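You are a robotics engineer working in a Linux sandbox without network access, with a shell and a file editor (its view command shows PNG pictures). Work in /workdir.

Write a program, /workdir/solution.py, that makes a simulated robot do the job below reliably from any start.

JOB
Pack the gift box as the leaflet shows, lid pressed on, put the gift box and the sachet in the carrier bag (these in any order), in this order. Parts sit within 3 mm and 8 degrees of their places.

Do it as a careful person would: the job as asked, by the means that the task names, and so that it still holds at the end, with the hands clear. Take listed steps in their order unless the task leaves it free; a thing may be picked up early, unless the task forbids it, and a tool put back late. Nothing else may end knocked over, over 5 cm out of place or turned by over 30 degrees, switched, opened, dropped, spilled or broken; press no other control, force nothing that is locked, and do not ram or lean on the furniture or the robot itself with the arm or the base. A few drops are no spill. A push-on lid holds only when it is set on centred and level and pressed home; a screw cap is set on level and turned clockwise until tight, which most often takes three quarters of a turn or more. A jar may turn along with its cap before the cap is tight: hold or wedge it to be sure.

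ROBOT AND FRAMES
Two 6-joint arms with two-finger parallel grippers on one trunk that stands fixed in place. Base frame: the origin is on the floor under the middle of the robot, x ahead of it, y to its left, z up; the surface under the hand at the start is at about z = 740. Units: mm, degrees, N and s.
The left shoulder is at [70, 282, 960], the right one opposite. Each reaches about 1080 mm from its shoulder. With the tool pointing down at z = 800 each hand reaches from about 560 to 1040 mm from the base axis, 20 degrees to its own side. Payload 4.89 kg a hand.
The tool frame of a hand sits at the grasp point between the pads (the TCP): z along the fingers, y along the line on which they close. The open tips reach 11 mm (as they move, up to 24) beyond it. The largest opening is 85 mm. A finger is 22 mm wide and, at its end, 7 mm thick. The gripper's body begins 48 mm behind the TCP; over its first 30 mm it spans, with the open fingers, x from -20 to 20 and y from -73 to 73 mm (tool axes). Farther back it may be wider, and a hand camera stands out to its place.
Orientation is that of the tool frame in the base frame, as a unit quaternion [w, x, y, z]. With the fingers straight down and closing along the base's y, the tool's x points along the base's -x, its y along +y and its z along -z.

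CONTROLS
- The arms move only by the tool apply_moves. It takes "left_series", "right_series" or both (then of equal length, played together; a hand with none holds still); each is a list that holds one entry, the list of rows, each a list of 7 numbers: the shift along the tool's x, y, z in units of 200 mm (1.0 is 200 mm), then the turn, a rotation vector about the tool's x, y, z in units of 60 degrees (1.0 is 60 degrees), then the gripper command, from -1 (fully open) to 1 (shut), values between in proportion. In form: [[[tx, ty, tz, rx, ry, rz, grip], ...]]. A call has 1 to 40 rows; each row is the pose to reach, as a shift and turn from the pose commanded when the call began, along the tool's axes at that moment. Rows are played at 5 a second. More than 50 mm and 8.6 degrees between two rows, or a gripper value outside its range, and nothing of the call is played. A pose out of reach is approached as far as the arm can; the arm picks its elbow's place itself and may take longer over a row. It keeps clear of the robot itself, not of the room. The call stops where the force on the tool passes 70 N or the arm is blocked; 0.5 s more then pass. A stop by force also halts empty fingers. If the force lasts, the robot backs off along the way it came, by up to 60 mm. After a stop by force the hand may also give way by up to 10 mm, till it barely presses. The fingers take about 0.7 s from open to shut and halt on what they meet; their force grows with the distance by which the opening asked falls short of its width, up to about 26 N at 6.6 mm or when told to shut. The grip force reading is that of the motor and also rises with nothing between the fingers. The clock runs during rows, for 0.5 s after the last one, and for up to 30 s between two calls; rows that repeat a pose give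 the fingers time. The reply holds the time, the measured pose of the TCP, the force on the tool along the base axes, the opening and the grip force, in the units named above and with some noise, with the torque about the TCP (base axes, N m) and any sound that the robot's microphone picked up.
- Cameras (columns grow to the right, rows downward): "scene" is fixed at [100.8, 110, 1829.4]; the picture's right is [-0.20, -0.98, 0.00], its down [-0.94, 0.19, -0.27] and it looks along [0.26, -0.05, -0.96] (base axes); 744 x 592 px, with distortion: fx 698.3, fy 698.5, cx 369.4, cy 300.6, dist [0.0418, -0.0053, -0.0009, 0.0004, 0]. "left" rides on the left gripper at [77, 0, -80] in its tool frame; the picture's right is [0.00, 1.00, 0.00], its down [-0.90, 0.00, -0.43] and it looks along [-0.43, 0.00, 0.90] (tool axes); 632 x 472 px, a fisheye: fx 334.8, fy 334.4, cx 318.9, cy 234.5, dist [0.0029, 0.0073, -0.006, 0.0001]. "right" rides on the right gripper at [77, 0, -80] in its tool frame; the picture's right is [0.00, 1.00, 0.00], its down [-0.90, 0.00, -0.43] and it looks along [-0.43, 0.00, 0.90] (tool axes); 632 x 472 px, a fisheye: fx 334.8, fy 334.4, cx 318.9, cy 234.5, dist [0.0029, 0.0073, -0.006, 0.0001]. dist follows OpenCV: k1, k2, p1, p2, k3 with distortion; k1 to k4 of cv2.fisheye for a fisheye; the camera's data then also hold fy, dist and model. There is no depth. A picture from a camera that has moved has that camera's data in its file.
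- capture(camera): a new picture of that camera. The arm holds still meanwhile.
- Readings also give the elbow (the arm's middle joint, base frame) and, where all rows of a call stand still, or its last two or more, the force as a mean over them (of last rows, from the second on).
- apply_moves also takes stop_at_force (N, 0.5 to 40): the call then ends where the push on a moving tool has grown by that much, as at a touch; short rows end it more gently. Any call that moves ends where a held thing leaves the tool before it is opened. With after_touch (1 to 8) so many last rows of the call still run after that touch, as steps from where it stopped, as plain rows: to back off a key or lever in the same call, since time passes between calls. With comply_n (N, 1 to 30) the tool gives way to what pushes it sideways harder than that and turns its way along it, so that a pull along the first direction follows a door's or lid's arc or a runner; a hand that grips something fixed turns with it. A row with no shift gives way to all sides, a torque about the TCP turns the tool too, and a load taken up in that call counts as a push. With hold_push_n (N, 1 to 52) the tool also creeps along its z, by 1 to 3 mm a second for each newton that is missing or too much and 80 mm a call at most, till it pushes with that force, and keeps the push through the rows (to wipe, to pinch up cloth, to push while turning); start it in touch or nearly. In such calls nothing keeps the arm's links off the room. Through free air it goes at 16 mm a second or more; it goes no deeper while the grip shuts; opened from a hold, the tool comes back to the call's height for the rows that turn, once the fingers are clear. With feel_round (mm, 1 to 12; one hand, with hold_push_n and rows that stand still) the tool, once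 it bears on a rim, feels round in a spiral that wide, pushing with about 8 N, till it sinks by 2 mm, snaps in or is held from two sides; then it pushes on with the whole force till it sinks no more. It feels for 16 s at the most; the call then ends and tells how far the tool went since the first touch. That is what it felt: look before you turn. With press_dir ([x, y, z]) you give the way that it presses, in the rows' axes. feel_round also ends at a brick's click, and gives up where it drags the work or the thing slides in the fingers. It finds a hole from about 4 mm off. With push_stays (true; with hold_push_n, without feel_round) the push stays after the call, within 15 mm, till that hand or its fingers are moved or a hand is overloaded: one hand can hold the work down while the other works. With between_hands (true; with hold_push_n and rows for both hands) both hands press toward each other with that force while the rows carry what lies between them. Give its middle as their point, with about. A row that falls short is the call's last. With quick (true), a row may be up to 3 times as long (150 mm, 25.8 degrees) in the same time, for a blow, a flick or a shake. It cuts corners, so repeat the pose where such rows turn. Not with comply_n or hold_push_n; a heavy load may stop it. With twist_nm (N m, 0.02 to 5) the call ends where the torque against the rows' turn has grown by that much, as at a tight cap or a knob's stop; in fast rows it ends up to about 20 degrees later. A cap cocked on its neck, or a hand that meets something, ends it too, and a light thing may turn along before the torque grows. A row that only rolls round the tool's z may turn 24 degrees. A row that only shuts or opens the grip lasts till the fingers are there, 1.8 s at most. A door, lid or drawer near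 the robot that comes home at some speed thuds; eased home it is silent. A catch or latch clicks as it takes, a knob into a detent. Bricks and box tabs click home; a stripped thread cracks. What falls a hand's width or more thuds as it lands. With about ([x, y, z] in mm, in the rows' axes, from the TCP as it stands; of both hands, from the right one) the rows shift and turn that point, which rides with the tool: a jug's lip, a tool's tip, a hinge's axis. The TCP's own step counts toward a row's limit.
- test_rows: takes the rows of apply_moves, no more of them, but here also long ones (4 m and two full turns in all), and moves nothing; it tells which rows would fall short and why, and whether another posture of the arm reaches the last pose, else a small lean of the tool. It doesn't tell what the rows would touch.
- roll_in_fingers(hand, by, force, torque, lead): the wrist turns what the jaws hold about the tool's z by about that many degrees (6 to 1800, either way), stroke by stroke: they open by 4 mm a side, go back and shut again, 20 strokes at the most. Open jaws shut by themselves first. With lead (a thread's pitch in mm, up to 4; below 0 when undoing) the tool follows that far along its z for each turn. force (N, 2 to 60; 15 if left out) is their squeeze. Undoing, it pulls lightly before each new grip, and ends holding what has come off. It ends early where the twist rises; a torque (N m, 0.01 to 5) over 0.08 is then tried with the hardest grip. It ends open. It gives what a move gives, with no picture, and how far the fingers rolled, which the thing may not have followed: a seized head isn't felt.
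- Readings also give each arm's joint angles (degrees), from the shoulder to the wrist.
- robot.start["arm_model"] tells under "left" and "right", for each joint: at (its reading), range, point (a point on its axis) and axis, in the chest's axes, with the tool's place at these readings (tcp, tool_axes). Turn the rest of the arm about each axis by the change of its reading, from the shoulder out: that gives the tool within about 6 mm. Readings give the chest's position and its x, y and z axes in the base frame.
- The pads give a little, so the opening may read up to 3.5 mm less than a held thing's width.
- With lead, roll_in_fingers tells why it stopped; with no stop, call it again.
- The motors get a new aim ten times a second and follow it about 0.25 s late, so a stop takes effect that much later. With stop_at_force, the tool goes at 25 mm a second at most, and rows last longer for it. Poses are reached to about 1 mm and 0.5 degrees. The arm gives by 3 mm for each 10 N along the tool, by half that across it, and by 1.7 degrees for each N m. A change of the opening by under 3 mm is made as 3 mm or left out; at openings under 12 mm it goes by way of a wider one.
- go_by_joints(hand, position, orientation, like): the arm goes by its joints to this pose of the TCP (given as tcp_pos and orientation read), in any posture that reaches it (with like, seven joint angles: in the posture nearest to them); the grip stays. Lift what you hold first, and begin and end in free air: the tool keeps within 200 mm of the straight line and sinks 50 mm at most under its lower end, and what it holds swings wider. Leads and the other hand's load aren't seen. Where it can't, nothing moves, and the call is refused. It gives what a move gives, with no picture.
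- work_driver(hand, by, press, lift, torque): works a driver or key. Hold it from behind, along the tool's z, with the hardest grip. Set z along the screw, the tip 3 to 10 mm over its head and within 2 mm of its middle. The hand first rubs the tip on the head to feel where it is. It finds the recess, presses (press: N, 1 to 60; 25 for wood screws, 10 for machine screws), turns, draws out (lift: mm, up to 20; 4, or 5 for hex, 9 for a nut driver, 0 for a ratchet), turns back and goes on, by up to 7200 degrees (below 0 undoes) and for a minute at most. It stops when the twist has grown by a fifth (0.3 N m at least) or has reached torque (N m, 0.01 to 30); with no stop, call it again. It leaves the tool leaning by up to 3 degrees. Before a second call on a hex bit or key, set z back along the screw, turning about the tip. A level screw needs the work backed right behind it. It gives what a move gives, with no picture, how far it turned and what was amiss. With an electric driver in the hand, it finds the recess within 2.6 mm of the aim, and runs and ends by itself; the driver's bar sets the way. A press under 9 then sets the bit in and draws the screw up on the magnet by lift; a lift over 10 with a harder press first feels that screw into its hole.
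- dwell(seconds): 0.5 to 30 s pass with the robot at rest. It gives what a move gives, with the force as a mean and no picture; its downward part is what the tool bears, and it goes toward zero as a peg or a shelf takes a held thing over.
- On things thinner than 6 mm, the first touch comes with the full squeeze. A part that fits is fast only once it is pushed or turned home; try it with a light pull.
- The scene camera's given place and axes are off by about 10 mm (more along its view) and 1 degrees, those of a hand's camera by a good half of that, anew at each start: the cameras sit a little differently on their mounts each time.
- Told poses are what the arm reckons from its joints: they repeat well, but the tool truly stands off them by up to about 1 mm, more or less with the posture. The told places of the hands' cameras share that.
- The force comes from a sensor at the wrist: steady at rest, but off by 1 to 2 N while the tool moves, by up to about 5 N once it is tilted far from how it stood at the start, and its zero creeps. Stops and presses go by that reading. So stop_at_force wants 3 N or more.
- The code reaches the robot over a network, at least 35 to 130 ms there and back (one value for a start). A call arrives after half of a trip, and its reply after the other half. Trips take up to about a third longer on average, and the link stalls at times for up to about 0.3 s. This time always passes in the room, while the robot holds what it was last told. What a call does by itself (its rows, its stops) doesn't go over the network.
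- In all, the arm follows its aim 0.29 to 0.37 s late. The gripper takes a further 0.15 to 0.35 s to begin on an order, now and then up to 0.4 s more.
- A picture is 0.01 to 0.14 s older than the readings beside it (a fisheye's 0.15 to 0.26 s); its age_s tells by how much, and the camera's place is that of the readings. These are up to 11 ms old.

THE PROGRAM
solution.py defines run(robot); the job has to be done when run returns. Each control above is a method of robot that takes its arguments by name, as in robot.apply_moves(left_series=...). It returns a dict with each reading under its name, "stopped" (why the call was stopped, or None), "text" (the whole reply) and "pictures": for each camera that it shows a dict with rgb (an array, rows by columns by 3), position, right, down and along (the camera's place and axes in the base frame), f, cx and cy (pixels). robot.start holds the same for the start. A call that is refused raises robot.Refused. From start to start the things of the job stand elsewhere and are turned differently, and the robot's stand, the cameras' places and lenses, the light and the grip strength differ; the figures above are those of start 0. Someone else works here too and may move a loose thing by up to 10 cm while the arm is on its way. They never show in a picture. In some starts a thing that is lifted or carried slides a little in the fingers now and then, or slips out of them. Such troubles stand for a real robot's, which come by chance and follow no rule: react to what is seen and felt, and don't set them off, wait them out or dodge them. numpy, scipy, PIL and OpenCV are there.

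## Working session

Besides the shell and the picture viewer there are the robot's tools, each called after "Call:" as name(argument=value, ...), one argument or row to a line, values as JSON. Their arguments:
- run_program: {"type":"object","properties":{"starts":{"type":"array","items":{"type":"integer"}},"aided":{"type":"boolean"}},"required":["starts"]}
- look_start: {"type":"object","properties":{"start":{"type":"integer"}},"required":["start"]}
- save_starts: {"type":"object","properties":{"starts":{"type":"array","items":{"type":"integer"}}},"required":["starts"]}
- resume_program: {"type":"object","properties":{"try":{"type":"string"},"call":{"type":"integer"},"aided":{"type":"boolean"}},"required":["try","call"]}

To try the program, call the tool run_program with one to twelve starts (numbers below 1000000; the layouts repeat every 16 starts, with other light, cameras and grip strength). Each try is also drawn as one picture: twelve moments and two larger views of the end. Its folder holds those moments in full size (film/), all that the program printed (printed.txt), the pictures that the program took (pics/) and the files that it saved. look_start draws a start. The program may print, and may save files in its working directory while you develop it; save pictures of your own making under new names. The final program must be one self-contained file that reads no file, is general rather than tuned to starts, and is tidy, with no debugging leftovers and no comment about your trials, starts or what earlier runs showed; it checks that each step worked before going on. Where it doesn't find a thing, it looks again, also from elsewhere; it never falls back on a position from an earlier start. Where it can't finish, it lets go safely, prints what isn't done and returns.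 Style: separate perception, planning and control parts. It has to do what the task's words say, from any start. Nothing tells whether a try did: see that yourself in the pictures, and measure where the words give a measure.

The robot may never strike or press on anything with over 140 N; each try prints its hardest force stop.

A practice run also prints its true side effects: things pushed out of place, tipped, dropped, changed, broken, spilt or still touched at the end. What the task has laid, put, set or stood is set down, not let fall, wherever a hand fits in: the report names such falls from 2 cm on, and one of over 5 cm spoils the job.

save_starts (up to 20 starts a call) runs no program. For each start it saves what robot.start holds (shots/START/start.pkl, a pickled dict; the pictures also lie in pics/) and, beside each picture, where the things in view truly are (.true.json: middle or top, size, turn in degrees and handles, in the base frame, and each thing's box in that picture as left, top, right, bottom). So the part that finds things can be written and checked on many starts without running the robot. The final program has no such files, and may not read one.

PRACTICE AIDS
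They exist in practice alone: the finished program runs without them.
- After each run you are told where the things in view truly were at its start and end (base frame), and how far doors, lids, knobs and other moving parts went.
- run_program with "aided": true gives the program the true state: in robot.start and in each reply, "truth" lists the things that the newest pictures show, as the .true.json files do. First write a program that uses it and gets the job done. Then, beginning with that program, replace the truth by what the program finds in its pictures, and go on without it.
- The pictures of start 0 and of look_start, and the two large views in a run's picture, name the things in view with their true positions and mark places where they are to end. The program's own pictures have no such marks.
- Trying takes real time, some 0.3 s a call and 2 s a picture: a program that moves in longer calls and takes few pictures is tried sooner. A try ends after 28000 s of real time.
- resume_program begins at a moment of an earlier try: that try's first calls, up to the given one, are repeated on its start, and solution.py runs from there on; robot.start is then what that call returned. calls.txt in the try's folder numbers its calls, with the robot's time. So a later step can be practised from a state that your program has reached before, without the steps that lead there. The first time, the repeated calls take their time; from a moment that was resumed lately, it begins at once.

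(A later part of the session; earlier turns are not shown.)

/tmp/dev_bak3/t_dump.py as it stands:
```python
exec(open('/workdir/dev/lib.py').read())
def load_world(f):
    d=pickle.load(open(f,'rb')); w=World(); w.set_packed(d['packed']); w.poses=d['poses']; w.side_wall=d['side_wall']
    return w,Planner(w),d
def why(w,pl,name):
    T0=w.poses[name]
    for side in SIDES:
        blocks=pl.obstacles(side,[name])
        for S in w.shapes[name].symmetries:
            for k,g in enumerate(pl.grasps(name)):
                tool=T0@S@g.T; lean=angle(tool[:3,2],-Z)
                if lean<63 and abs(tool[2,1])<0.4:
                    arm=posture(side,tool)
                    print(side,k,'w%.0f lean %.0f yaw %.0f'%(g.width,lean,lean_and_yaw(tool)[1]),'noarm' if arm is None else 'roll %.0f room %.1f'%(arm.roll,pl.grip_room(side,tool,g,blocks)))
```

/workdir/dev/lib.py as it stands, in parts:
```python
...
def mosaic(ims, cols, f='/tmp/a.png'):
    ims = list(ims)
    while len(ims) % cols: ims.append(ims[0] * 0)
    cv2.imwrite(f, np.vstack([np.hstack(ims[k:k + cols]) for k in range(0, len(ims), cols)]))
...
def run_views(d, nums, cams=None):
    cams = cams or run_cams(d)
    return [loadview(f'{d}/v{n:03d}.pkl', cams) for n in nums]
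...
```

View /workdir/runs/027_start105/film.png

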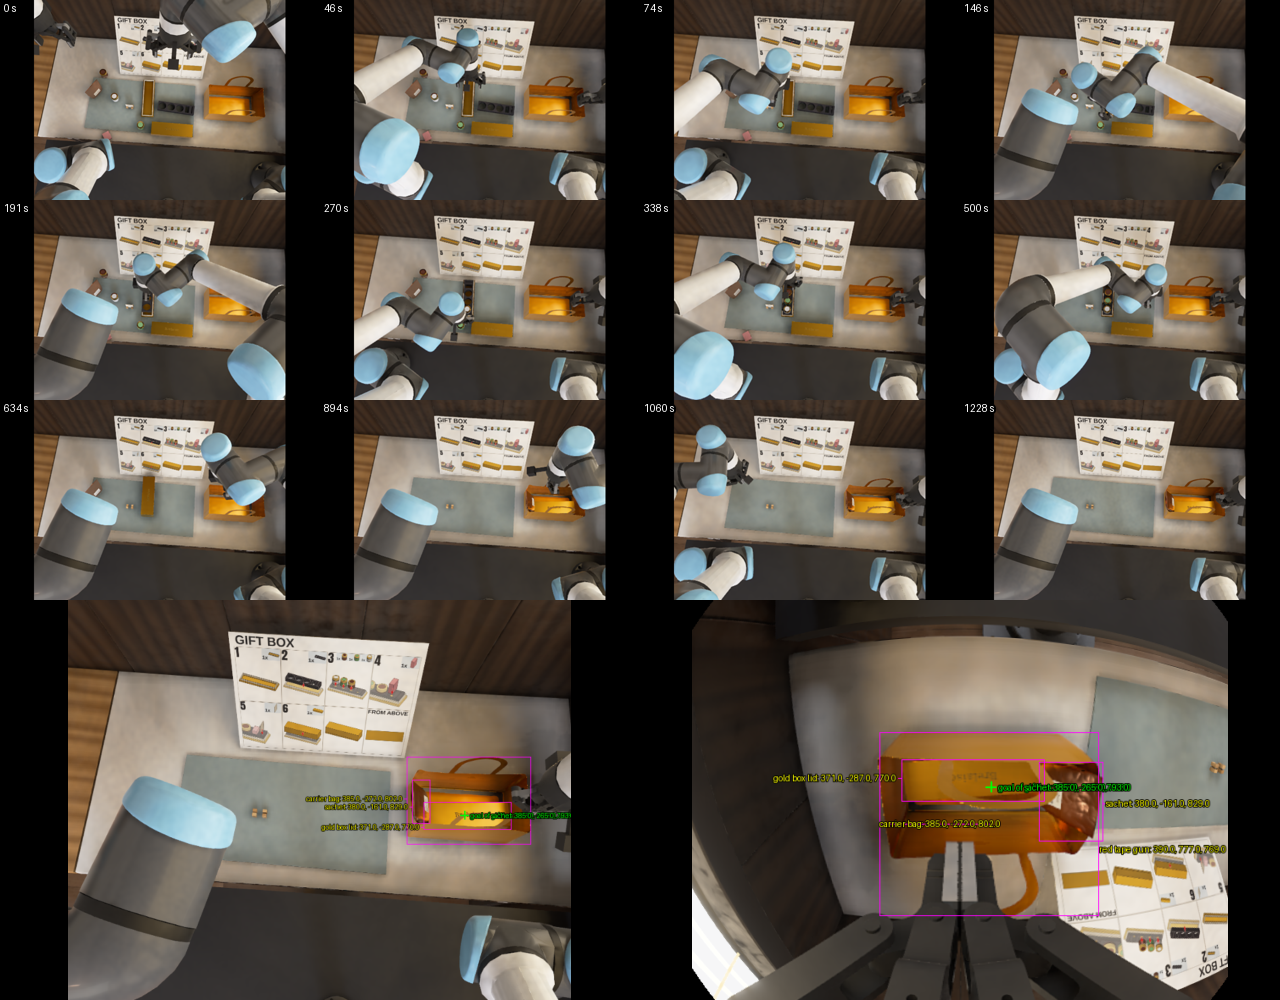

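```bash
cd /workdir && cat dev/p6_control.py
```

```text
# ======================================================================================
# Control
# ======================================================================================

def as_rows(base, poses, grip):
    """Rows for apply_moves or test_rows; the turns run on smoothly past half a turn."""
    rows, last = [], np.zeros(3)
    for T in poses:
        relative = inverse(base) @ T
        turning = rotation_vector(relative)
        last = min((turning, turning - 360 * unit(turning)), key=lambda v: np.linalg.norm(v - last))
        rows.append([*map(float, relative[:3, 3] / 200), *map(float, last / 60), grip])
    return rows


def grip_for(opening):
    return float(np.clip(1 - 2 * opening / WIDEST, -1, 1))


def readings_of(reply):
    return {key: value for key, value in reply.items() if key != "pictures"}


class Hand:
    """One arm with its gripper and its camera; both hands share the newest readings."""

    def __init__(self, robot, side, readings):
        self.robot, self.side, self.readings = robot, side, readings
        self.camera = Camera()
        self.asked = self.opening
        self.laden = False

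    @property
    def T(self):
        w, x, y, z = self.readings[self.side + "_orientation"]
        return pose(self.readings[self.side + "_tcp_pos"], Rotation.from_quat([x, y, z, w]).as_matrix())

    @property
    def opening(self):
        return float(self.readings[self.side + "_opening"])

    @property
    def squeeze(self):
        """The grip force on something between the fingers."""
        return float(self.readings[self.side + "_gripper_force"]) * (self.opening > 0.8)

    def gripping(self):
        return self.squeeze > 2.5

    def _send(self, rows, **options):
        """Plays rows; returns why they were stopped, if they were."""
        try:
            reply = self.robot.apply_moves(**{self.side + "_series": [rows]}, **options)
        except self.robot.Refused as refusal:
            raise Trouble(f"a move was refused: {refusal}") from refusal
        self.readings.update(readings_of(reply))
        self.readings["snapped"] |= "snap" in reply["text"]
        return reply["stopped"] or ""

    def _stand(self, rows, **options):
        self._send([[0.0] * 6 + [grip_for(self.asked)]] * rows, **options)

    def _play(self, poses, **options):
        """Goes through some poses; True if a force stopped the hand."""
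        for _ in range(len(poses) + 5):
            base, count = self.T, 1
            while count < min(40, len(poses)) and apart(base, poses[count])[1] < 150:
                count += 1
            stopped = self._send(as_rows(base, poses[:count], grip_for(self.asked)), **options)
            if "left the tool" in stopped:
                if self.laden and not self.tighten(3.0):
                    raise Trouble("what the hand held has slipped out")
                count = int(np.argmin([sum(apart(self.T, T)) for T in poses[:count]]))
            elif stopped:
                return True
            elif apart(self.T, poses[count - 1])[0] > 12:
                break
            poses = poses[count:]
            if not poses:
                return False
        raise Trouble("the arm fell short of its aim")

    def in_reach(self, path):
        rows = as_rows(self.T, path, grip_for(self.asked))
        try:
            reply = self.robot.test_rows(**{self.side + "_series": [rows[::-(len(rows) // 40 + 1)][::-1]]})
        except self.robot.Refused:
            return False
        return "every row is in reach" in reply["text"]

    def follow(self, path):
        """Moves through free air."""
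        if self._play(path + path[-1:]):
            raise Trouble("the arm met something on its way")

    def glide(self, T, step=20.0):
        self.follow(path_through(self.side, [self.T, T], step))

    def feel(self, T, force, step=2.0):
        """Goes slowly to T, or till something pushes back with that force; returns the way left."""
        start = self.T
        between, degrees = orientation_path(start, T)
        count = int(np.ceil(max(apart(start, T)[0] / step, degrees / 3, 1)))
        line = [pose(start[:3, 3] + s * (T - start)[:3, 3], between(s)) for s in np.arange(1, count + 1) / count]
        self._play(line + [T], stop_at_force=force)
        return apart(self.T, T)[0]

    def feel_round(self):
        """Slides what bears on a rim round in a small spiral till it sinks in."""
        self._stand(4, hold_push_n=6, feel_round=4)

    def press(self, force):
        """Pushes along the fingers for a moment."""
        self._stand(10, hold_push_n=force)

    def slide(self, way, force):
        """Goes sideways and keeps up a push along the fingers."""
        self._play(eased(self.T, shift(*way) @ self.T, 4), hold_push_n=force)

    def fingers(self, opening):
        """Sets the opening, and waits till the fingers are there or have closed on something."""
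        closing, rows = opening < self.opening, 2 * (opening != self.asked)
        self.asked, self.laden = opening, False
        for _ in range(3):
            if rows:
                self._stand(rows)
            if abs(self.opening - opening) < 3 or closing and self.gripping():
                return
            rows = 3

    def tighten(self, force):
        """Closes a little further if the grip is weaker than that; True if something is held."""
        for _ in range(2):
            if self.squeeze < force and self.asked > 0:
                self.fingers(max(self.asked - 3, 0))
        self.laden = self.gripping()
        return self.laden

    def look(self):
        picture = self.robot.capture(camera=self.side)["pictures"][self.side]
        return View(picture, self.camera, self.T[:3, 3], self.opening)


@dataclass
class Load:
    """What the working hand holds, with its pose in the tool frame."""
    name: str
    grasp: Grasp
    T: np.ndarray


CLEAR_OF_BAG = 1010.0


class Skills:
    """Looking, taking and putting down with one hand at a time, while the other is parked."""

    def __init__(self, robot, world):
        self.readings = readings_of(robot.start) | {"snapped": False}
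        self.hands = {side: Hand(robot, side, self.readings) for side in SIDES}
        self.hand = self.hands["left"]
        self.world, self.planner = world, Planner(world)
        self.load = None

    # ---- Moving

    def leave_start(self):
        """Brings both hands down, clear of the shelf, and out to their sides."""
        for side, hand in self.hands.items():
            x, y, _ = hand.T[:3, 3]
            hand.follow(path_through(side, [hand.T, tool_down((min(x, 360), y, 1060)), self.planner.parking(side)], 45))

    def load_blocks(self, tool=np.eye(4)):
        return [solid.moved(tool @ self.load.T) for solid in self.world.shapes[self.load.name].solids] if self.load else []

    def travel(self, T):
        hand = self.hand
        routes = self.planner.routes(hand.side, hand.T, T, hand.opening, self.load_blocks())
        for stops in itertools.islice(routes, 8):
            path = path_through(hand.side, stops, 32 if self.load else 45)
            if hand.in_reach(path):
                hand.follow(path)
                self.check_load()
                return
        LOG("no way from", hand.T[:3, 3], lean_and_yaw(hand.T), "to", T[:3, 3], lean_and_yaw(T))
        raise NoWay(f"there is no free way for the {hand.side} hand")

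    def travel_to_any(self, poses, room):
        """Goes to the first of some poses that has so much room and a free way; returns it."""
        hand = self.hand
        blocks, skin = self.planner.obstacles(hand.side), skin_of(self.load_blocks())
        for T in poses:
            if clearance(hand.side, T, hand.opening, blocks, skin) > room:
                with contextlib.suppress(NoWay):
                    self.travel(T)
                    return T
        raise NoWay(f"there is no free way for the {hand.side} hand")

    def reaches(self, T):
        """Whether the robot itself finds that the working hand can come down to a pose."""
        above = shift(z=90) @ T
        return self.hand.in_reach(path_through(self.hand.side, [self.hand.T, above, T], 60))

    def park(self):
        self.travel(self.planner.parking(self.hand.side))

    def use(self, side):
        if side != self.hand.side:
            self.park()
            self.hand = self.hands[side]

    def leave_bag(self):
        """Rises straight up between the handles; empty fingers shut, so as not to catch them."""
        if not self.load:
            self.hand.fingers(0)
        self.hand.glide(at_height(self.hand.T, CLEAR_OF_BAG), 15)

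    def back_off(self):
        """After trouble: notes whether the load is still there, and draws the hand out of contact."""
        hand, world = self.hand, self.world
        if self.load and not self.holding():
            world.last_seen[self.load.name] = hand.T @ self.load.T
            self.load = None
        if not self.load and hand.gripping():
            hand.fingers(hand.opening + 10)
        if hand.T[2, 3] < SAFE_HEIGHT:
            hand.feel(shift(z=32) @ hand.T if self.load else hand.T @ shift(z=-32), 8, 5)
        if hand.T[2, 3] < CLEAR_OF_BAG and world.over_bag(hand.T[:3, 3]):
            self.leave_bag()

    # ---- Looking

    def look_from(self, sights):
        """Views of targets, given with yaw, pitch and distance, as far as the hand has room."""
        views = []
        for sight in sights:
            T = self.planner.viewpoint(self.hand.side, *sight, self.load_blocks())
            if T is not None:
                with contextlib.suppress(NoWay):
                    self.travel(T)
                    views.append(self.look())
        return views

    def look(self):
        view = self.hand.look()
        view.load = self.load_blocks(view.tool)
        return view

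    def look_aside(self, target, tool):
        """One view of a target from across the direction of a tool pose."""
        yaw, now = lean_and_yaw(tool)[1], lean_and_yaw(self.hand.T)[1]
        for swing, pitch in itertools.product((90, 55), (-15, 15)):
            for side_yaw in sorted((wrap(yaw + swing), wrap(yaw - swing)), key=lambda a: abs(a - now)):
                views = self.look_from([(target, side_yaw, pitch, 200)])
                if views:
                    return views
        return []

    def measure(self, name, views):
        """Makes a thing's pose exact from some views, if the last of them still shows it there."""
        if not self.world.refit(name, views) or self.world.gone(name, views[-1]):
            self.lose(name)

    def lose(self, name):
        self.world.forget(name)
        raise Trouble(f"the {name} is not where it was")

    def measure_load(self, view):
        """Sees how the load sits between the fingers; False if it is not made out. What is held edge on is only felt."""
        load = self.load
        if load.grasp.width < 5:
            return True
        view.load = []
        fit = fit_held(view, self.world.shapes[load.name], load.T)
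        LOG(load.name, "in hand", pose_error(inverse(view.tool) @ fit.T, load.T), "s %.2f" % fit.support, fit.count)
        if fit.support > 0.4:
            load.T = inverse(view.tool) @ fit.T
        view.load = self.load_blocks(view.tool)
        return fit.support > 0.4

    # ---- Taking and putting down

    def holding(self):
        grasp = self.load.grasp
        return self.hand.gripping() and grasp.width - grasp.give < self.hand.opening < grasp.width + 4

    def check_load(self):
        if self.load and not (self.hand.tighten(3.0) and self.holding()):
            raise Trouble(f"the {self.load.name} is not in the hand")

    def pick(self, name, transfer):
        world, grasp = self.world, transfer.grasp
        world.poses[name] = transfer.start
        self.use(transfer.side)
        hand = self.hand
        views = self.look_aside(transfer.start[:3, 3], transfer.start @ grasp.T)
        if views:
            self.measure(name, views)
        hand.fingers(grasp.opening)
        for move, distance in ((self.travel, HOVER), (hand.glide, 30)):
            move(world.poses[name] @ grasp.T @ shift(z=-distance))
            views.append(self.look())
            self.measure(name, views)
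            if self.planner.grip_room(hand.side, world.poses[name] @ grasp.T, grasp, self.planner.obstacles(hand.side, [name])) < 0:
                raise Trouble(f"there is no room to take the {name} this way")
        if hand.feel(world.poses[name] @ grasp.T, 6, 4) > 3.5:
            raise Trouble(f"the fingers met something on their way round the {name}")
        hand.fingers(grasp.squeeze)
        hand.tighten(grasp.force)
        wanted = inverse(grasp.T)
        error = pose_error(inverse(hand.T) @ world.poses[name], wanted) * (1, 0, 1, 0, 1, 0)
        self.load = Load(name, grasp, nudged(wanted, error))
        world.forget(name)
        if not self.holding():
            self.load = None
            hand.fingers(grasp.opening)
            raise Trouble(f"the fingers did not get hold of the {name}")
        hand.glide(shift(z=25) @ hand.T, 10)
        LOG(name, "lifted, error", error)
        self.check_load()

    def let_go(self, retreat=55.0):
        """Opens the fingers and draws back along them."""
        hand, load = self.hand, self.load
        self.load = None
        self.world.last_seen[load.name] = hand.T @ load.T
        hand.fingers(load.grasp.release)
        hand.glide(hand.T @ shift(z=-retreat), 12)

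    def press_down(self, point, forces):
        """Presses on a point with the shut finger tips, harder till it snaps; returns how high it stayed."""
        hand = self.hand
        homes = [tool_down(point + tip_reach(0) * Z, yaw) for yaw in (lean_and_yaw(hand.T)[1], 0, 90, -90)]
        home = shift(z=-30) @ self.travel_to_any([shift(z=30) @ T for T in homes], 5)
        hand.fingers(0)
        hand.glide(shift(z=16) @ home)
        hand.feel(shift(z=-3) @ home, 4)
        for force in forces:
            if force == forces[0] or not self.readings["snapped"]:
                hand.press(force)
        height = hand.T[2, 3] - home[2, 3]
        hand.glide(shift(z=50) @ home)
        return height

    def drag(self, name):
        """Slides a thing clear under the shut finger tips; where it then lies has to be seen anew."""
        drags = self.planner.drags(name)
        if not drags:
            raise Trouble(f"there is no way to slide the {name} clear")
        side, tool, way = drags[0]
        self.use(side)
        hand, world = self.hand, self.world
        hand.fingers(0)
        self.travel(shift(z=30) @ tool)
        self.measure(name, [self.look()])
        hand.feel(shift(z=-42) @ tool, 3, 4)
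        hand.slide(way, 3)
        hand.glide(shift(*way[:2], 30) @ tool, 10)
        world.poses[name] = shift(*way) @ world.poses[name]
        world.forget(name)

    def set_down(self, place):
        """Stands the load on a free place of the mat."""
        hand, name = self.hand, self.load.name
        self.travel(shift(z=SLIDE + 8) @ place @ inverse(self.load.T))
        doubt = 0 if self.measure_load(self.look()) else SLIDE
        hand.glide(shift(z=10 + doubt) @ place @ inverse(self.load.T))
        if hand.feel(shift(z=-8) @ place @ inverse(self.load.T), 3.5) > 18 + doubt:
            raise Trouble(f"something is in the way of the {name}")
        self.let_go()
        self.world.poses[name] = place
```

```bash
cd /workdir && sed -n '449,505p' runs/027_start105/log.txt | cut -c1-260; echo ......; sed -n '596,640p' runs/027_start105/log.txt | cut -c1-330
```

```text
===== put the box into the bag 0 
#320 t628.1 left  [270.4, 689.9, 1080.5] F [-1.4, -0.6, -0.5] w 0.0 20.4  
#322 t634.1 right  [381.6, -192.7, 1042.0] F [-0.3, -0.3, 0.4] w 69.9 0.0  
#323 capture right
#325 t636.0 right  [382.0, -120.3, 1005.4] F [-0.7, 0.2, 0.4] w 69.9 0.0  
#326 capture right
#328 t643.2 right  [382.6, -176.5, 1043.4] F [-0.6, 0.4, -0.4] w 69.9 0.0  
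#329 t646.3 right  [381.5, -188.9, 1052.2] F [0.1, 0.0, -0.1] w 69.9 0.1  
#330 capture right
bag refit 3 [np.float64(0.75), np.float64(0.73)] 513 col 0.87 moved [ 0.22  0.05 -0.01] err [1.1 0.5 0.4] tilt 0.0
box transfers 1 [('right', 0.8, True)]
#334 t650.6 right  [401.7, 136.6, 884.1] F [-0.6, -0.5, -0.4] w 69.9 0.0  
#335 capture right
box refit 1 [np.float64(0.93), np.float64(0.89)] 222 col 1.01 moved [-0.01 -0.59 -0.3 ] err [ 0.3  0.4 16.2] tilt 0.0
box newest 0.92 222
#336 t652.4 right  [401.7, 136.5, 884.1] F [-0.6, -0.5, -0.2] w 75.8 0.2  
#338 t657.9 right  [403.0, 122.8, 869.5] F [-0.6, 0.4, -0.5] w 75.8 0.1  
#339 capture right
box refit 2 [np.float64(0.93), np.float64(0.91)] 362 col 1.01 moved [-0.05 -0.17 -0.13] err [ 0.2  0.2 16.1] tilt 0.0
box newest 0.93 140
#340 t660.0 right  [402.1, 121.7, 824.0] F [-0.2, 0.2, 0.6] w 75.8 0.0  
#341 capture right
box refit 3 [np.float64(0.93), np.float64(0.92)] 502 col 1.01 moved [-0.02 -0.05  0.04] err [ 0.2  0.2 16.1] tilt 0.0
box newest 0.94 140
#342 t662.9 right {'stop_at_force': 6} [402.2, 121.7, 794.3] F [-0.6, 0.1, 0.1] M [0.01, -0.08, 0.02] w 75.8 0.0  
#343 t665.1 right  [402.3, 121.7, 794.5] F [-0.5, -0.1, 0.5] w 58.5 11.0  
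TRUTH box [402.0, 121.0, 755.0] -> [402.0, 122.0, 780.0] 0
TRUTH insert [401.0, 121.0, 762.0] -> [401.0, 122.0, 787.0] 0
TRUTH face cream [336.0, 120.0, 770.0] -> [336.0, 120.0, 795.0] 0
TRUTH clay mask [378.0, 121.0, 770.0] -> [378.0, 121.0, 795.0] 0
TRUTH night cream [419.0, 122.0, 770.0] -> [419.0, 123.0, 795.0] 0
TRUTH soap [455.0, 123.0, 770.0] -> [455.0, 124.0, 795.0] 0
TRUTH tag [479.0, 122.0, 770.0] -> [478.0, 123.0, 794.0] 0
#344 t666.9 right  [401.8, 121.9, 819.3] F [-0.8, 0.2, -3.1] w 58.5 10.6  
box lifted, error [ 0.22  0.    0.29 -0.    0.33 -0.  ]
#346 t672.2 right  [292.5, -32.5, 898.5] F [-0.2, -0.1, -2.2] w 58.5 10.6  
#347 capture right
box in hand [ 0.12  0.07 -0.51 -0.07 -0.23 -0.11] s 0.54 104
bag newest 0.27 11
#349 t681.2 right  [381.2, -290.7, 979.0] F [-0.5, -0.2, -2.3] w 58.5 10.3  
#350 capture right
box in hand [ 0.17  0.01 -0.14  0.03 -0.01  0.05] s 0.42 104
#351 t683.9 right  [382.0, -290.4, 978.6] F [-0.7, 0.0, -2.2] w 58.5 10.5  
#352 t692.6 right {'stop_at_force': 3.5} [382.0, -291.7, 818.5] F [-0.4, 0.0, -2.1] M [0.01, -0.05, 0.01] w 58.5 10.6  
TRUTH box [382.0, -292.0, 779.0] -> [382.0, -290.0, 750.0] 0
TRUTH insert [382.0, -291.0, 786.0] -> [382.0, -290.0, 757.0] 0
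TRUTH face cream [382.0, -226.0, 794.0] -> [382.0, -225.0, 765.0] 0
TRUTH clay mask [382.0, -268.0, 794.0] -> [382.0, -267.0, 765.0] 0
TRUTH night cream [382.0, -309.0, 794.0] -> [382.0, -308.0, 765.0] 0
TRUTH soap [383.0, -345.0, 794.0] -> [382.0, -343.0, 765.0] 0
TRUTH tag [381.0, -368.0, 794.0] -> [381.0, -367.0, 765.0] 0
#353 t695.2 right {'stop_at_force': 3.5} [382.3, -290.6, 788.4] F [-0.6, 0.0, -2.8] M [0.01, -0.09, 0.0] w 58.1 10.7 stopped in row 10 (right hand): the force on the tool changed by as much as was asked; the commanded pose now lies on the row's line, as far al
box BAG short -0.2
#354 t696.8 right  [382.2, -290.6, 788.6] F [-0.2, 0.4, -0.3] w 65.5 0.1  
#355 t698.5 right  [382.4, -290.7, 820.3] F [-0.4, 0.8, -0.8] w 65.5 0.0  
#356 t700.5 right  [382.4, -290.7, 820.3] F [-0.3, 0.4, -0.7] w 0.0 22.7  
#357 t705.2 right  [382.4, -290.6, 1009.8] F [-0.2, 0.0, 0.1] w 0.0 22.4  
......
#437 capture right
#438 t860.7 right  [384.6, -368.6, 1032.9] F [-0.4, 0.1, -0.6] w 2.2 22.4  
TRUTH box [383.0, -291.0, 749.0] -> [377.0, -288.0, 749.0] 0
TRUTH insert [382.0, -290.0, 756.0] -> [377.0, -287.0, 756.0] 0
TRUTH face cream [383.0, -225.0, 764.0] -> [374.0, -222.0, 764.0] 0
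TRUTH clay mask [382.0, -267.0, 764.0] -> [376.0, -264.0, 764.0] 0
TRUTH night cream [382.0, -308.0, 764.0] -> [378.0, -305.0, 764.0] 0
TRUTH soap [383.0, -344.0, 764.0] -> [380.0, -341.0, 764.0] 0
TRUTH tag [381.0, -367.0, 764.0] -> [379.0, -364.0, 764.0] 0
TRUTH lid [383.0, -291.0, 770.0] -> [377.0, -288.0, 770.0] 0
#439 t868.3 right {'stop_at_force': 3.5} [384.5, -369.3, 906.2] F [-1.3, 0.7, 2.8] M [0.01, -0.05, 0.0] w 2.2 22.4 stopped in row 35 (right hand): the force on the tool changed by as much as was asked; the commanded pose now lies on the row's line, as far along as the tool got ["stopped in row 35 (right hand): the force on the t
sachet BAG short 63.7
TRUTH box [377.0, -288.0, 749.0] -> [371.0, -286.0, 749.0] 0
TRUTH insert [377.0, -287.0, 756.0] -> [371.0, -285.0, 756.0] 0
TRUTH face cream [374.0, -222.0, 764.0] -> [366.0, -220.0, 764.0] 0
TRUTH clay mask [376.0, -264.0, 764.0] -> [369.0, -262.0, 764.0] 0
TRUTH night cream [378.0, -305.0, 764.0] -> [373.0, -303.0, 764.0] 0
TRUTH soap [380.0, -341.0, 764.0] -> [376.0, -339.0, 764.0] 0
TRUTH tag [379.0, -364.0, 764.0] -> [376.0, -362.0, 764.0] 0
TRUTH lid [377.0, -288.0, 770.0] -> [371.0, -286.0, 770.0] 0
#440 t873.0 right  [383.2, -368.6, 1032.1] F [0.0, 0.4, -0.4] w 2.2 22.5  
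#442 t875.7 right  [385.3, -191.7, 1032.5] F [-0.8, -0.4, 0.6] w 0.0 22.2 stopped in row 10 (right hand): the held thing left the tool; the commanded pose is now the measured one ['heard: thud', 'stopped in row 10 (right hand): the held thing left the tool; the commanded pose is now the measured one']
TROUBLE what the hand held has slipped out w442.pkl
===== put the sachet into the bag 2 recover
#444 t881.6 right  [384.5, -192.7, 1042.0] F [-0.5, -0.5, 0.8] w 0.0 22.5  
#445 capture right
#447 t883.4 right  [384.7, -120.2, 1005.1] F [-0.2, -0.7, 0.7] w 0.0 22.8  
#448 capture right
#450 t890.5 right  [385.1, -177.1, 1043.9] F [-0.4, 0.1, 0.2] w 0.0 22.8  
#451 t893.6 right  [384.3, -188.9, 1052.1] F [-0.7, 0.3, 0.5] w 0.0 22.8  
#452 capture right
bag refit 3 [np.float64(0.37), np.float64(0.33)] 458 col 0.79 moved [ 5.38 -0.99 -0.02] err [ 5.  -0.8  0.5] tilt 0.0
proposals 11
TROUBLE the bag is not in view w452.pkl
===== put the sachet into the bag 3 recover
#454 t898.5 right  [340.0, -9.9, 958.9] F [-0.5, -0.1, 1.4] w 0.0 22.2  
#455 capture right
#457 t903.3 right  [350.2, 107.3, 962.0] F [-0.8, -0.2, 0.4] w 0.0 22.2  
#458 capture right
proposals 3
proposals 29
sachet refit 2 [np.float64(0.68), np.float64(0.66)] 45 col 0.77 moved [ 0.28 -0.26 -5.7 ] err [ -23.8 -195.4  -77.2] tilt 99.1
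===== put the sachet into the bag 3 
#460 t914.1 right  [376.4, -196.5, 1043.0] F [-0.3, 0.0, 0.9] w 0.0 22.8  
#461 capture right
```

```bash
cd /workdir && cat dev/p5_plan.py
```

```text
# ======================================================================================
# Planning
# ======================================================================================

# ---- The arm and the room it needs ---------------------------------------------------

SIDES = {"left": 1, "right": -1}
UPPER_ARM, FOREARM = 425.0, 392.0
ARM_RADII = np.array([50.0, 62, 62, 62, 55, 58, 62, 72])


@dataclass
class Posture:
    points: np.ndarray
    shoulder: np.ndarray
    bearing: float
    roll: float


def posture(side, T):
    """Points along the arm, its bearing and the wrist's roll for a tool pose; None if out of reach."""
    sign, tool_x, tool_z = SIDES[side], T[:3, 0], T[:3, 2]
    base, wrist3 = np.array([60.0, 420.0 * sign, 960.0]), T[:3, 3] - 242 * tool_z
    radius = np.linalg.norm((wrist3 - base)[:2])
    bearing = heading(wrist3 - base) + sign * np.degrees(np.arcsin(134 / max(radius, 134)))
    across = turn(Z, bearing)[:3, 1]
    link = unit(np.cross(tool_z, across))
    wrist2 = wrist3 - 100 * link
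    wrist1 = wrist2 + 127 * sign * across
    span = np.linalg.norm(wrist1 - base)
    roll = sign * heading([-link @ tool_x, np.cross(link, tool_x) @ tool_z])
    if radius < 190 or not 170 < span < 800 or abs(tool_z @ across) > 0.9:
        return None
    along, line = (UPPER_ARM ** 2 - FOREARM ** 2 + span ** 2) / (2 * span), unit(wrist1 - base)
    elbow = base + along * line + np.sqrt(UPPER_ARM ** 2 - along ** 2) * np.cross(line, across)
    points = np.array([wrist3 + 45 * tool_z, wrist3, wrist2, *np.linspace(wrist1, elbow, 5)])
    return Posture(points, base - 138 * sign * across, bearing, roll)


def arm_blocks(side, T):
    """The room that an arm takes, with the distance that the other arm has to keep."""
    arm = posture(side, T)
    base = np.array([60.0, 420.0 * SIDES[side], 960.0])
    elbow = arm.points[-1] + arm.shoulder - base
    return [block((-90, -120, -330), (140, 120, 60)).moved(T), rod(arm.points[3], arm.points[-1], 90),
            rod(arm.shoulder + 90 * unit(arm.shoulder - elbow), elbow, 110), rod(base - 300 * Z, base + 110 * Z, 110)]


@functools.cache
def gripper_skin(opening):
    """Points on the gripper, and the extra room that each needs; the finger ends come first."""
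    parts = finger_blocks(opening)
    ends = np.vstack([part.skin(6) for part in parts[:4]])
    rest = np.vstack([part.skin(14) for part in parts[4:] + PALM + CAMERA_HOUSING])
    return np.vstack([ends, rest]), np.concatenate([np.zeros(len(ends)), np.full(len(rest), 3.0)])


def skin_of(blocks):
    return np.vstack([np.zeros((0, 3))] + [part.skin(10) for part in blocks])


def clearance(side, T, opening, blocks, load=skin_of([])):
    """The least distance of the arm, the gripper and its load from the blocks; negative if out of reach."""
    arm = posture(side, T)
    if arm is None or abs(arm.roll) > 170:
        return -1e3
    skin, extra = gripper_skin(round(opening))
    points = np.vstack([carry(T, skin), carry(T, load), arm.points])
    extra = np.concatenate([extra, np.zeros(len(load)), ARM_RADII])
    return min((part.distance(points) - extra).min() for part in blocks)


def eased(start, end, step, spin=None):
    """Poses on a straight line that start and end gently; step is the most mm for a row."""
    between, degrees = orientation_path(start, end, spin)
    length = np.linalg.norm(end[:3, 3] - start[:3, 3])
    count = int(np.ceil(max(length / step, degrees / 7.5, 1e-3) * 1.5))
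    t = np.arange(1, count + 1) / count
    return [pose(start[:3, 3] + s * (end[:3, 3] - start[:3, 3]), between(s)) for s in t * t * (3 - 2 * t)]


def path_through(side, stops, step):
    """Poses from stop to stop; the wrist goes the way round that its joint allows."""
    path = []
    for start, end in zip(stops, stops[1:]):
        a, b = posture(side, start), posture(side, end)
        spin = b.bearing - a.bearing + SIDES[side] * (b.roll - a.roll) if a and b else None
        if max(apart(start, end)) > 0.05:
            path += eased(start, end, step, spin)
    return path or stops[-1:]


def at_height(T, z):
    return pose((*T[:2, 3], z), T[:3, :3])


# ---- Grasps --------------------------------------------------------------------------

@dataclass(eq=False)
class Grasp:
    """The tool's pose in a thing's frame, the width held, and the openings to come with, to hold and to let go.

    The hold needs some force, the thing may give by some mm in it, and the tips may be aimed some mm into the table.
    """
    T: np.ndarray
    width: float
    opening: float
    squeeze: float
    release: float
    cost: float = 0.0
    force: float = 8.0
    give: float = 6.0
    scrape: float = 0.0


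def grasp_at(point, yaw, width, opening, squeeze, release, lean=0, depth=0.0, frame=np.eye(4), **more):
    """A grasp whose tips go some depth past a point; with no lean it comes from the top of the frame."""
    T = frame @ tool_down(point, yaw, lean) @ shift(z=depth - tip_reach(width))
    return Grasp(T, width, opening, squeeze, release, **{"cost": 0.1 * abs(depth - 5) * bool(lean)} | more)


def leaning_grasps(point, yaw, width, opening, depths, **more):
    """Grasps from all sides round one closing line, to stand up or turn what has toppled."""
    leans = [sign * lean for lean in (30, 45, 60, 90, 120, 135, 150) for sign in (1, -1)] + [180]
    return [grasp_at(point, yaw, width, opening, width - 5, min(width + 12, opening), lean, depth, scrape=1.5, **more)
            for lean in leans for depth in depths]


def endwise_grasp(yaw):
    """A grasp of a lying pot or soap by its two ends, for where its sides are crowded."""
    return grasp_at((0, 0, 0), 0, 40, 56, 35, 52, depth=4, frame=turn(Z, yaw) @ turn(X, 90) @ turn(Y, 90), cost=2.0)


def edge_grasp(yaw, lean, height):
    """A light grasp of the lying tag by its side edges; one corner of each pad reaches round, at some height."""
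    t = np.radians(lean)
    point = (0, np.sign(lean * yaw) * (11 * abs(np.cos(t)) - 3), height - 11 * abs(np.sin(t)) * np.sign(round(np.cos(t), 3)))
    return grasp_at(point, yaw, 34, 46, 31, 42, lean, force=3.5, scrape=4.5, cost=1.0)


def upending_grasps(name, **more):
    """Grasps of a long thing from its four sides.

    Those that lean to its front end stand it on its back end, and from there lay it down on any side.
    Those near its ends serve where its middle is crowded.
    """
    length, width, height = SHAPES[name].size
    sides = [(0, width, height), (180, width, height), (90, height, width), (-90, height, width)]
    spots = [(0, 45, 0.2), (0, 0, 0.0), (length / 2 - 10, 0, 6.0), (10 - length / 2, 0, 6.0)]
    return [grasp_at((x, 0, max(up / 2 - 11, 6)), 0, across, across + 16, across - 3, across + 12, lean, 7, turn(X, roll),
                     cost=cost, **more) for roll, across, up in sides for x, lean, cost in spots if roll or lean or x]


POTS = ("face cream", "clay mask", "night cream")
# The grasps that fit the room at a thing's final place. The card lid bears only a light squeeze.
SEATING_GRASPS = {name: [grasp_at((0, 0, 6.5), 0, 34, 52, 29, 44)] for name in POTS} | {
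    "insert": [grasp_at((-2.75, 0, -1), yaw, 9.5, 28, 0, 24) for yaw in (90, -90)],
    "soap": [grasp_at((0, 0, 6.5), 0, 32, 50, 27, 42)],
    "tag": [grasp_at((0, 0, 12), 0, 2, 16, 0, 12.5)] + [edge_grasp(90, lean, 16) for lean in (35, 45, -35, -45)],
    "lid": [grasp_at((-10, 0, 2), 0, 58, 72, 55.2, 68, force=5.5)],
    "box": [grasp_at((0, 0, -6), 0, 58, 76, 54.5, 68, force=7.0)],
    "shut box": [grasp_at((0, 0, 3.5), 0, 58, 76, 54.5, 65, force=7.0),
                 grasp_at((0, 0, 7), 0, 51, 69, 47.5, 58, frame=turn(X, 90), force=7.0, cost=2.0)],
    "sachet": [grasp_at((0, 0, 30.5), 0, 2.5, 34, 0, 13)],
}
OTHER_GRASPS = {name: leaning_grasps((0, 0, 0), 0, 34, 52, [5]) + [endwise_grasp(0)] for name in POTS} | {
    "soap": (leaning_grasps((0, 0, 0), 0, 32, 48, [4, -4]) + leaning_grasps((0, 0, 0), 90, 16, 32, [4])
             + [grasp_at((0, 0, 6.5), 90, 16, 32, 11, 28), endwise_grasp(0), endwise_grasp(90)]),
    "tag": [edge_grasp(90, sign * lean, 0) for lean in (60, 90, 120) for sign in (1, -1)],
    "insert": upending_grasps("insert"),
    "lid": upending_grasps("lid", force=5.5),
    "sachet": leaning_grasps((0, 0, -26), 90, 71, WIDEST, [6], force=4.0, give=14.0),
}


@dataclass
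class Hold:
    """A pose of a thing at which one hand has room for one grasp."""
    T: np.ndarray
    cost: float
    out_of_reach: bool = False


@dataclass
class Transfer:
    """One carry of a thing from hold to hold; it is final if it ends at the thing's goal."""
    side: str
    grasp: Grasp
    holds: tuple
    cost: float
    final: bool

    @property
    def start(self):
        return self.holds[0].T

    @property
    def end(self):
        return self.holds[1].T


def links(start, end, extra=0.0, final=False):
    """The carries between two sets of holds."""
    pairs = {key: (start[key], end[key]) for key in start if key in end}
    return [Transfer(*key, (a, b), a.cost + b.cost + extra, final)
            for key, (a, b) in pairs.items() if not (a.out_of_reach or b.out_of_reach)]


def cheapest(transfers):
    return min((transfer.cost for transfer in transfers), default=np.inf)


HOVER = 75.0
SAFE_HEIGHT = 880.0
# How far a carried thing may slide down in the fingers and still be held.
SLIDE = 25.0


class Planner:
    """Finds routes, viewpoints and carries in the world as it is known."""

    def __init__(self, world):
        self.world = world

    def parking(self, side):
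        if side == "left":
            return tool_down((270, 690, 1080))
        wall = self.world.side_wall
        return tool_down((310, -330 if wall is None else min(wall + 230, -300), 1070))

    def obstacles(self, side, but=()):
        other = "right" if side == "left" else "left"
        return self.world.fixtures() + self.world.blocks(but) + arm_blocks(other, self.parking(other))

    def routes(self, side, start, end, opening, load):
        """Free ways from pose to pose, the shortest first: to some height, across, and on to the end."""
        blocks, skin = self.obstacles(side), skin_of(load)
        tight = min(8, *(clearance(side, T, opening, blocks, skin) for T in (start, end))) - 1
        lowest = max(min(start[2, 3], end[2, 3]), 0 if load else SAFE_HEIGHT)
        heights = [lowest + rise for rise in (0, 20, 45, 75, 110, 150, 200, 250) if not rise or lowest + rise < 1100]
        middle = self.world.beside_mat(-40, -40) if "mat" in self.world.poses else np.array([380.0, 0, 0])

        def free(stops, need, sag=0.0):
            return all(clearance(side, shift(z=-sag) @ T, opening, blocks, skin) >= need for T in path_through(side, stops, 35))

        margins = [(18, SLIDE * bool(load)), (tight, 0), (min(tight, 3), 0)]
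        for (wanted, sag), detour, height in itertools.product(dict.fromkeys(margins), (False, True), heights):
            up, down = (at_height(T, height if detour else max(height, T[2, 3])) for T in (start, end))
            halfway = path_through(side, [up, down], 45)
            across = [up, *[pose(middle + height * Z, halfway[len(halfway) // 2][:3, :3])] * detour, down]
            if (all(free(stops, min(tight, wanted)) for stops in ([start, up], [down, end])) and free(across, wanted)
                    and (not sag or free(across, 3, sag))):
                yield [start, *across, end]

    def viewpoint(self, side, target, yaw, pitch, distance, load):
        """A free pose from which the camera sees the target, or None."""
        blocks, skin = self.obstacles(side), skin_of(load)
        for farther, swing in itertools.product((0, 40, 90), (0, 20, -20)):
            T = tool_down((0, 0, 0), yaw + swing, pitch)
            T[:3, 3] = target - carry(T, CAMERA_MOUNT[:3, 3] + (distance + farther) * unit([-0.3, 0, 0.95]))
            if T[2, 3] > 850 and clearance(side, T, WIDEST, blocks, skin) > 18:
                return T
        return None

    def grip_room(self, side, T, grasp, blocks, above=40.0):
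        """The clearance for coming to a tool pose, shutting there, and lifting."""
        room, T = np.inf, shift(z=grasp.scrape) @ T
        for A, opening in ((T, grasp.opening), (T, grasp.width), (T @ shift(z=-30), grasp.opening),
                           (T @ shift(z=-HOVER), grasp.opening), (shift(z=above) @ T, grasp.width)):
            if room > 0:
                room = min(room, clearance(side, A, opening, blocks))
        return room

    def holds(self, poses, grasps, but, above=40.0, dislike=lambda side, grasp, tool: 0.0):
        """For each hand and grasp, the best of some equal poses of a thing."""
        found = {}
        for side in SIDES:
            blocks = self.obstacles(side, but)
            for T, grasp in itertools.product(poses, grasps):
                tool = T @ grasp.T
                lean = angle(tool[:3, 2], -Z)
                arm = posture(side, tool) if lean < 63 and abs(tool[2, 1]) < 0.4 else None
                if arm is None:
                    continue
                crossing = max(0.0, -SIDES[side] * tool[1, 3] - 100)
                cost = (grasp.cost / 2 + (lean / 45) ** 2 + (arm.roll / 160) ** 4 + abs(arm.roll) / 400
                        + (crossing / 250) ** 2 + dislike(side, grasp, tool))
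                best = found[side, grasp].cost if (side, grasp) in found else np.inf
                if cost < best:
                    room = self.grip_room(side, tool, grasp, blocks, above)
                    cost += (max(0.0, 12 - room) / 8) ** 2
                    if room > 1.5 and cost < best:
                        found[side, grasp] = Hold(T, cost)
        return found

    def grasps(self, name):
        shut = name == "box" and "lid" in self.world.packed
        return SEATING_GRASPS["shut box" if shut else name] + OTHER_GRASPS.get(name, [])

    def resting_holds(self, name, T, but=(), toward=()):
        """Holds of a thing where it rests; best those that need little turning on the way to some other holds."""
        def turning(side, grasp, tool):
            return apart(tool, toward[side, grasp].T @ grasp.T)[1] / 240 if (side, grasp) in toward else 0.0

        return self.holds([T @ S for S in self.world.shapes[name].symmetries], self.grasps(name), [name, *but], dislike=turning)

    def seat_holds(self, name):
        """Holds at a part's place in the box; best with the camera high up and over the empty end."""
        box = self.world.where("box")
        poses = [box @ flip @ PLACES[name] for flip in self.world.shapes["box"].symmetries]
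        if name != "insert":
            poses.append(poses[0] @ turn(Z, 180))
        camera_side = box[:3, 0] * (name not in ("insert", "lid")) + 3 * Z

        def dislike(side, grasp, tool):
            over_parts = tool[:3, 2] @ box[:3, 0] > 0.3
            return np.inf if over_parts else -0.5 * tool[:3, 0] @ camera_side

        return self.holds(poses, SEATING_GRASPS[name], [name, "box"], 90, dislike)

    def bag_holds(self, name, place, above):
        """Holds at a place in the bag; with the box, the camera has room only over the bag's longer end."""
        bag = self.world.where("bag")

        def dislike(side, grasp, tool):
            return np.inf if tool[:3, 0] @ bag[:3, 0] < -0.5 else 0.0

        rolls = (0, -90) if name == "box" else (0,)
        poses = [bag @ place @ flip @ turn(X, roll) for flip in self.world.shapes[name].symmetries for roll in rolls]
        return self.holds(poses, self.grasps(name)[:len(rolls)], [name, "bag"], above, dislike)

    def free_spots(self, name, blocks):
        """A few places on the mat with the most room round them."""
        reach = np.linalg.norm(self.world.shapes[name].size[:2]) / 2
        grid = np.array([self.world.beside_mat(x, y, MAT_TOP) for x in range(-120, 121, 15) for y in range(-240, 241, 15)])
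        grid = grid[self.world.on_mat(grid) > min(reach + 15, 70)]
        room = np.min([part.distance(grid + 12 * Z) for part in blocks], axis=0) - min(reach, 45)
        merit = np.where(room > 8, np.minimum(room, 70) - 0.1 * np.linalg.norm(grid[:, :2] - (450, 0), axis=1), -np.inf)
        spots = []
        while len(spots) < 3 and np.isfinite(merit.max()):
            spots.append(grid[merit.argmax()])
            merit[np.linalg.norm(grid - spots[-1], axis=1) < 70] = -np.inf
        return spots

    def stages(self, name, start, shun=()):
        """Holds at free spots, with the thing upright, turned by a right angle, or the way up that it starts."""
        shape, blocks = self.world.shapes[name], self.world.blocks(but=[name]) + list(shun)
        rests = shape.rests[:2] + [(up, period) for up, period in shape.rests[2:]
                                   if any(hold.T[2, :3] @ up > 0.9 for hold in start.values())]
        poses = [shape.resting(up, yaw, spot) for spot in self.free_spots(name, blocks) for up, period in rests
                 for yaw in range(0, (360 if abs(up[2]) < 0.9 else period) or 1, 45)]
        skin = skin_of(shape.solids)
        return [self.resting_holds(name, T) for T in poses
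                if min(part.distance(carry(T, skin)).min() for part in blocks) > 10
                and self.world.on_mat(carry(T, shape.corners)).min() > 0]

    def relays(self, name, start, goal):
        """The first carries of the ways from some holds to others that set the thing down on the mat in between."""
        stages = self.stages(name, start) if start and goal else []
        if name == "tag":
            stages = [{key: hold for key, hold in stage.items() if hold.T[2, 2] < 0.5} for stage in stages]
        to_go = [cheapest(links(stage, goal)) for stage in stages]
        for _ in range(2):
            to_go = [min(to_go[k], *(cheapest(links(stage, other, 4 + cost)) for other, cost in zip(stages, to_go)))
                     for k, stage in enumerate(stages)]
        return [transfer for stage, cost in zip(stages, to_go) if np.isfinite(cost) for transfer in links(start, stage, cost)]

    def crowding(self, name, goal):
        """The things without which there would be more holds for a thing or at its goal, and at last the box."""
        poses = self.world.poses

        def choices():
            return len(self.resting_holds(name, poses[name])) + len(goal())

        gains, now = {}, choices()
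        for other in [other for other in poses if other in SEATING_GRASPS and other not in (name, "box")]:
            T = poses.pop(other)
            gains[other] = choices() - now
            poses[other] = T
        helpful = sorted((other for other in gains if gains[other] > 0), key=gains.get, reverse=True)
        return helpful + ["box"] * (name != "box" and "box" in poses)

    def rough_transfers(self, name):
        """Carries to a free spot with the fingers straight down, for a small, firm thing that lies askew."""
        T, shape, grasps = self.world.poses[name], self.world.shapes[name], []
        for yaw, rise in itertools.product(range(0, 360, 15), (-2, 3, 8)):
            width, least = np.ptp(carry(T, shape.corners) @ turn(Z, yaw)[:3, 1]), shape.size.min()
            grasps.append(grasp_at(T[:3, 3] + rise * Z, yaw, width, width + 12, least - 5, width + 12, frame=inverse(T),
                                   give=width - least + 6, cost=(width + 2 * rise) / 4))
        spots = self.free_spots(name, self.world.blocks(but=[name]))
        ends = [shift(*(spot - (*T[:2, 3], shape.lowest(T)))) @ T for spot in spots]
        return links(self.holds([T], grasps, [name]), self.holds(ends, grasps, [name]))

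    def drags(self, name):
        """Ways to slide a thing clear by a press on its top: the hand, the tool's pose there, and the shift."""
        T, shape, others = self.world.where(name), self.world.shapes[name], self.world.blocks(but=[name])
        skin = carry(T, skin_of(shape.solids))
        longest = heading(T[:3, np.argmax(shape.size * np.linalg.norm(T[:2, :3], axis=0))])

        def merit(way):
            room = sum(min(25, *(part.distance(skin + share * way).min() for part in others)) for share in (0.3, 0.6, 1))
            return room + 0.1 * self.world.on_mat(T[:3, 3] + way)

        way = max((50 * turn(Z, longest + bearing)[:3, 0] for bearing in range(0, 360, 90)), key=merit)
        behind = T[:3, 3] + 0.4 * ((skin - T[:3, 3]) @ unit(way)).min() * unit(way)
        tools = [tool_down((*behind[:2], skin[:, 2].max() + tip_reach(0)), longest + yaw) for yaw in (90, -90, 0, 180)]
        return [(side, tool, way) for tool in tools for side in sorted(SIDES, key=lambda side: -SIDES[side] * T[1, 3])
                if min(clearance(side, A, 0, self.obstacles(side, [name])) for A in (tool, shift(*way) @ tool)) > 3]
```

```bash
cd /workdir && grep -H "sachet BAG" runs/02[0-7]_*/log.txt | sed 's/runs\///; s/\/log.txt:sachet BAG short//' | tr '\n' ';'; echo; grep -n "sachet\|bag" dev/p1_models.py; sed -n '590,596p' runs/027_start105/log.txt | cut -c1-400
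cat > /tmp/t.py <<'EOF'
exec(open('/workdir/dev/t_dump.py').read())
d='/workdir/runs/027_start105'
V=run_views(d,[410,427,430,437,445,452])
mosaic([cv2.resize(v.rgb[...,::-1],None,fx=0.9,fy=0.9) for v in V],3)
for v in V: print([ (t['name'],t['centre'],t.get('yaw'),t.get('tilt')) for t in v.truth if t['name'] in('sachet','carrier bag')])
EOF
python3 /tmp/t.py
```

```text
020_start0 -0.4;020_start10 49.5;020_start10 49.4;020_start10 49.0;020_start10 49.1;020_start2 -0.3;020_start5 -0.2;021_start12 -0.4;021_start4 0.0;023_start3 -0.4;025_start101 -0.3;025_start102 -0.2;025_start103 -0.4;025_start96 -0.3;025_start98 -0.1;025_start99 -0.2;026_start100 -0.1;026_start101 -0.2;026_start104 -0.4;026_start106 0.5;026_start107 -0.2;026_start109 0.3;026_start110 0.2;026_start111 -0.8;026_start97 -0.5;027_start105 13.8;027_start105 63.7;027_start108 -0.5;027_start110 -0.0;027_start112 -0.1;027_start113 0.0;027_start114 -0.3;027_start115 -0.0;027_start116 3.9;027_start117 -0.2;027_start118 2.6;027_start119 -0.9;027_start120 -0.7;
234:def sachet_shape():
254:def bag_shape():
255:    """The open carrier bag, with an upright handle on each long wall."""
294:    "sachet": sachet_shape(),
295:    "bag": bag_shape(),
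#431 t838.7 right  [383.3, -174.9, 1032.7] F [-0.6, -0.1, -0.3] w 2.2 22.9  
#432 t847.5 right {'stop_at_force': 3.5} [383.7, -175.4, 875.4] F [-0.3, 0.3, -0.5] M [0.0, -0.05, 0.0] w 2.2 22.2  
#433 t849.6 right {'stop_at_force': 3.5} [383.9, -175.3, 856.3] F [-0.4, 0.9, 0.9] M [-0.07, -0.02, 0.0] w 2.2 22.5 stopped in row 7 (right hand): the force on the tool changed by as much as was asked; the commanded pose now lies on the row's line, as far along as the tool got ["stopped in row 7 (right hand): the force on the tool changed by as much as was asked; the commanded pose now lies on the
sachet BAG short 13.8
#434 t855.9 right  [383.8, -175.7, 1032.6] F [0.0, 0.2, -1.4] w 2.2 22.4  
#436 t859.4 right  [384.4, -368.3, 1031.5] F [-0.4, 0.1, -0.5] w 2.2 22.1  
#437 capture right
[('carrier bag', [384.0, -272.0, 802.0], None, None), ('sachet', [405.0, 80.0, 794.0], 45.0, 0)]
[('carrier bag', [384.0, -272.0, 802.0], None, None), ('sachet', [293.0, -31.0, 890.0], 0.0, 0)]
[('carrier bag', [384.0, -272.0, 802.0], None, None), ('sachet', [384.0, -176.0, 971.0], 0.0, 1)]
[('carrier bag', [384.0, -272.0, 802.0], None, None), ('sachet', [385.0, -368.0, 963.0], 0.0, 0)]
[('carrier bag', [385.0, -272.0, 802.0], None, None), ('sachet', [380.0, -161.0, 829.0], 3.0, 24)]
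[('carrier bag', [385.0, -272.0, 802.0], None, None), ('sachet', [380.0, -161.0, 829.0], 3.0, 24)]
```

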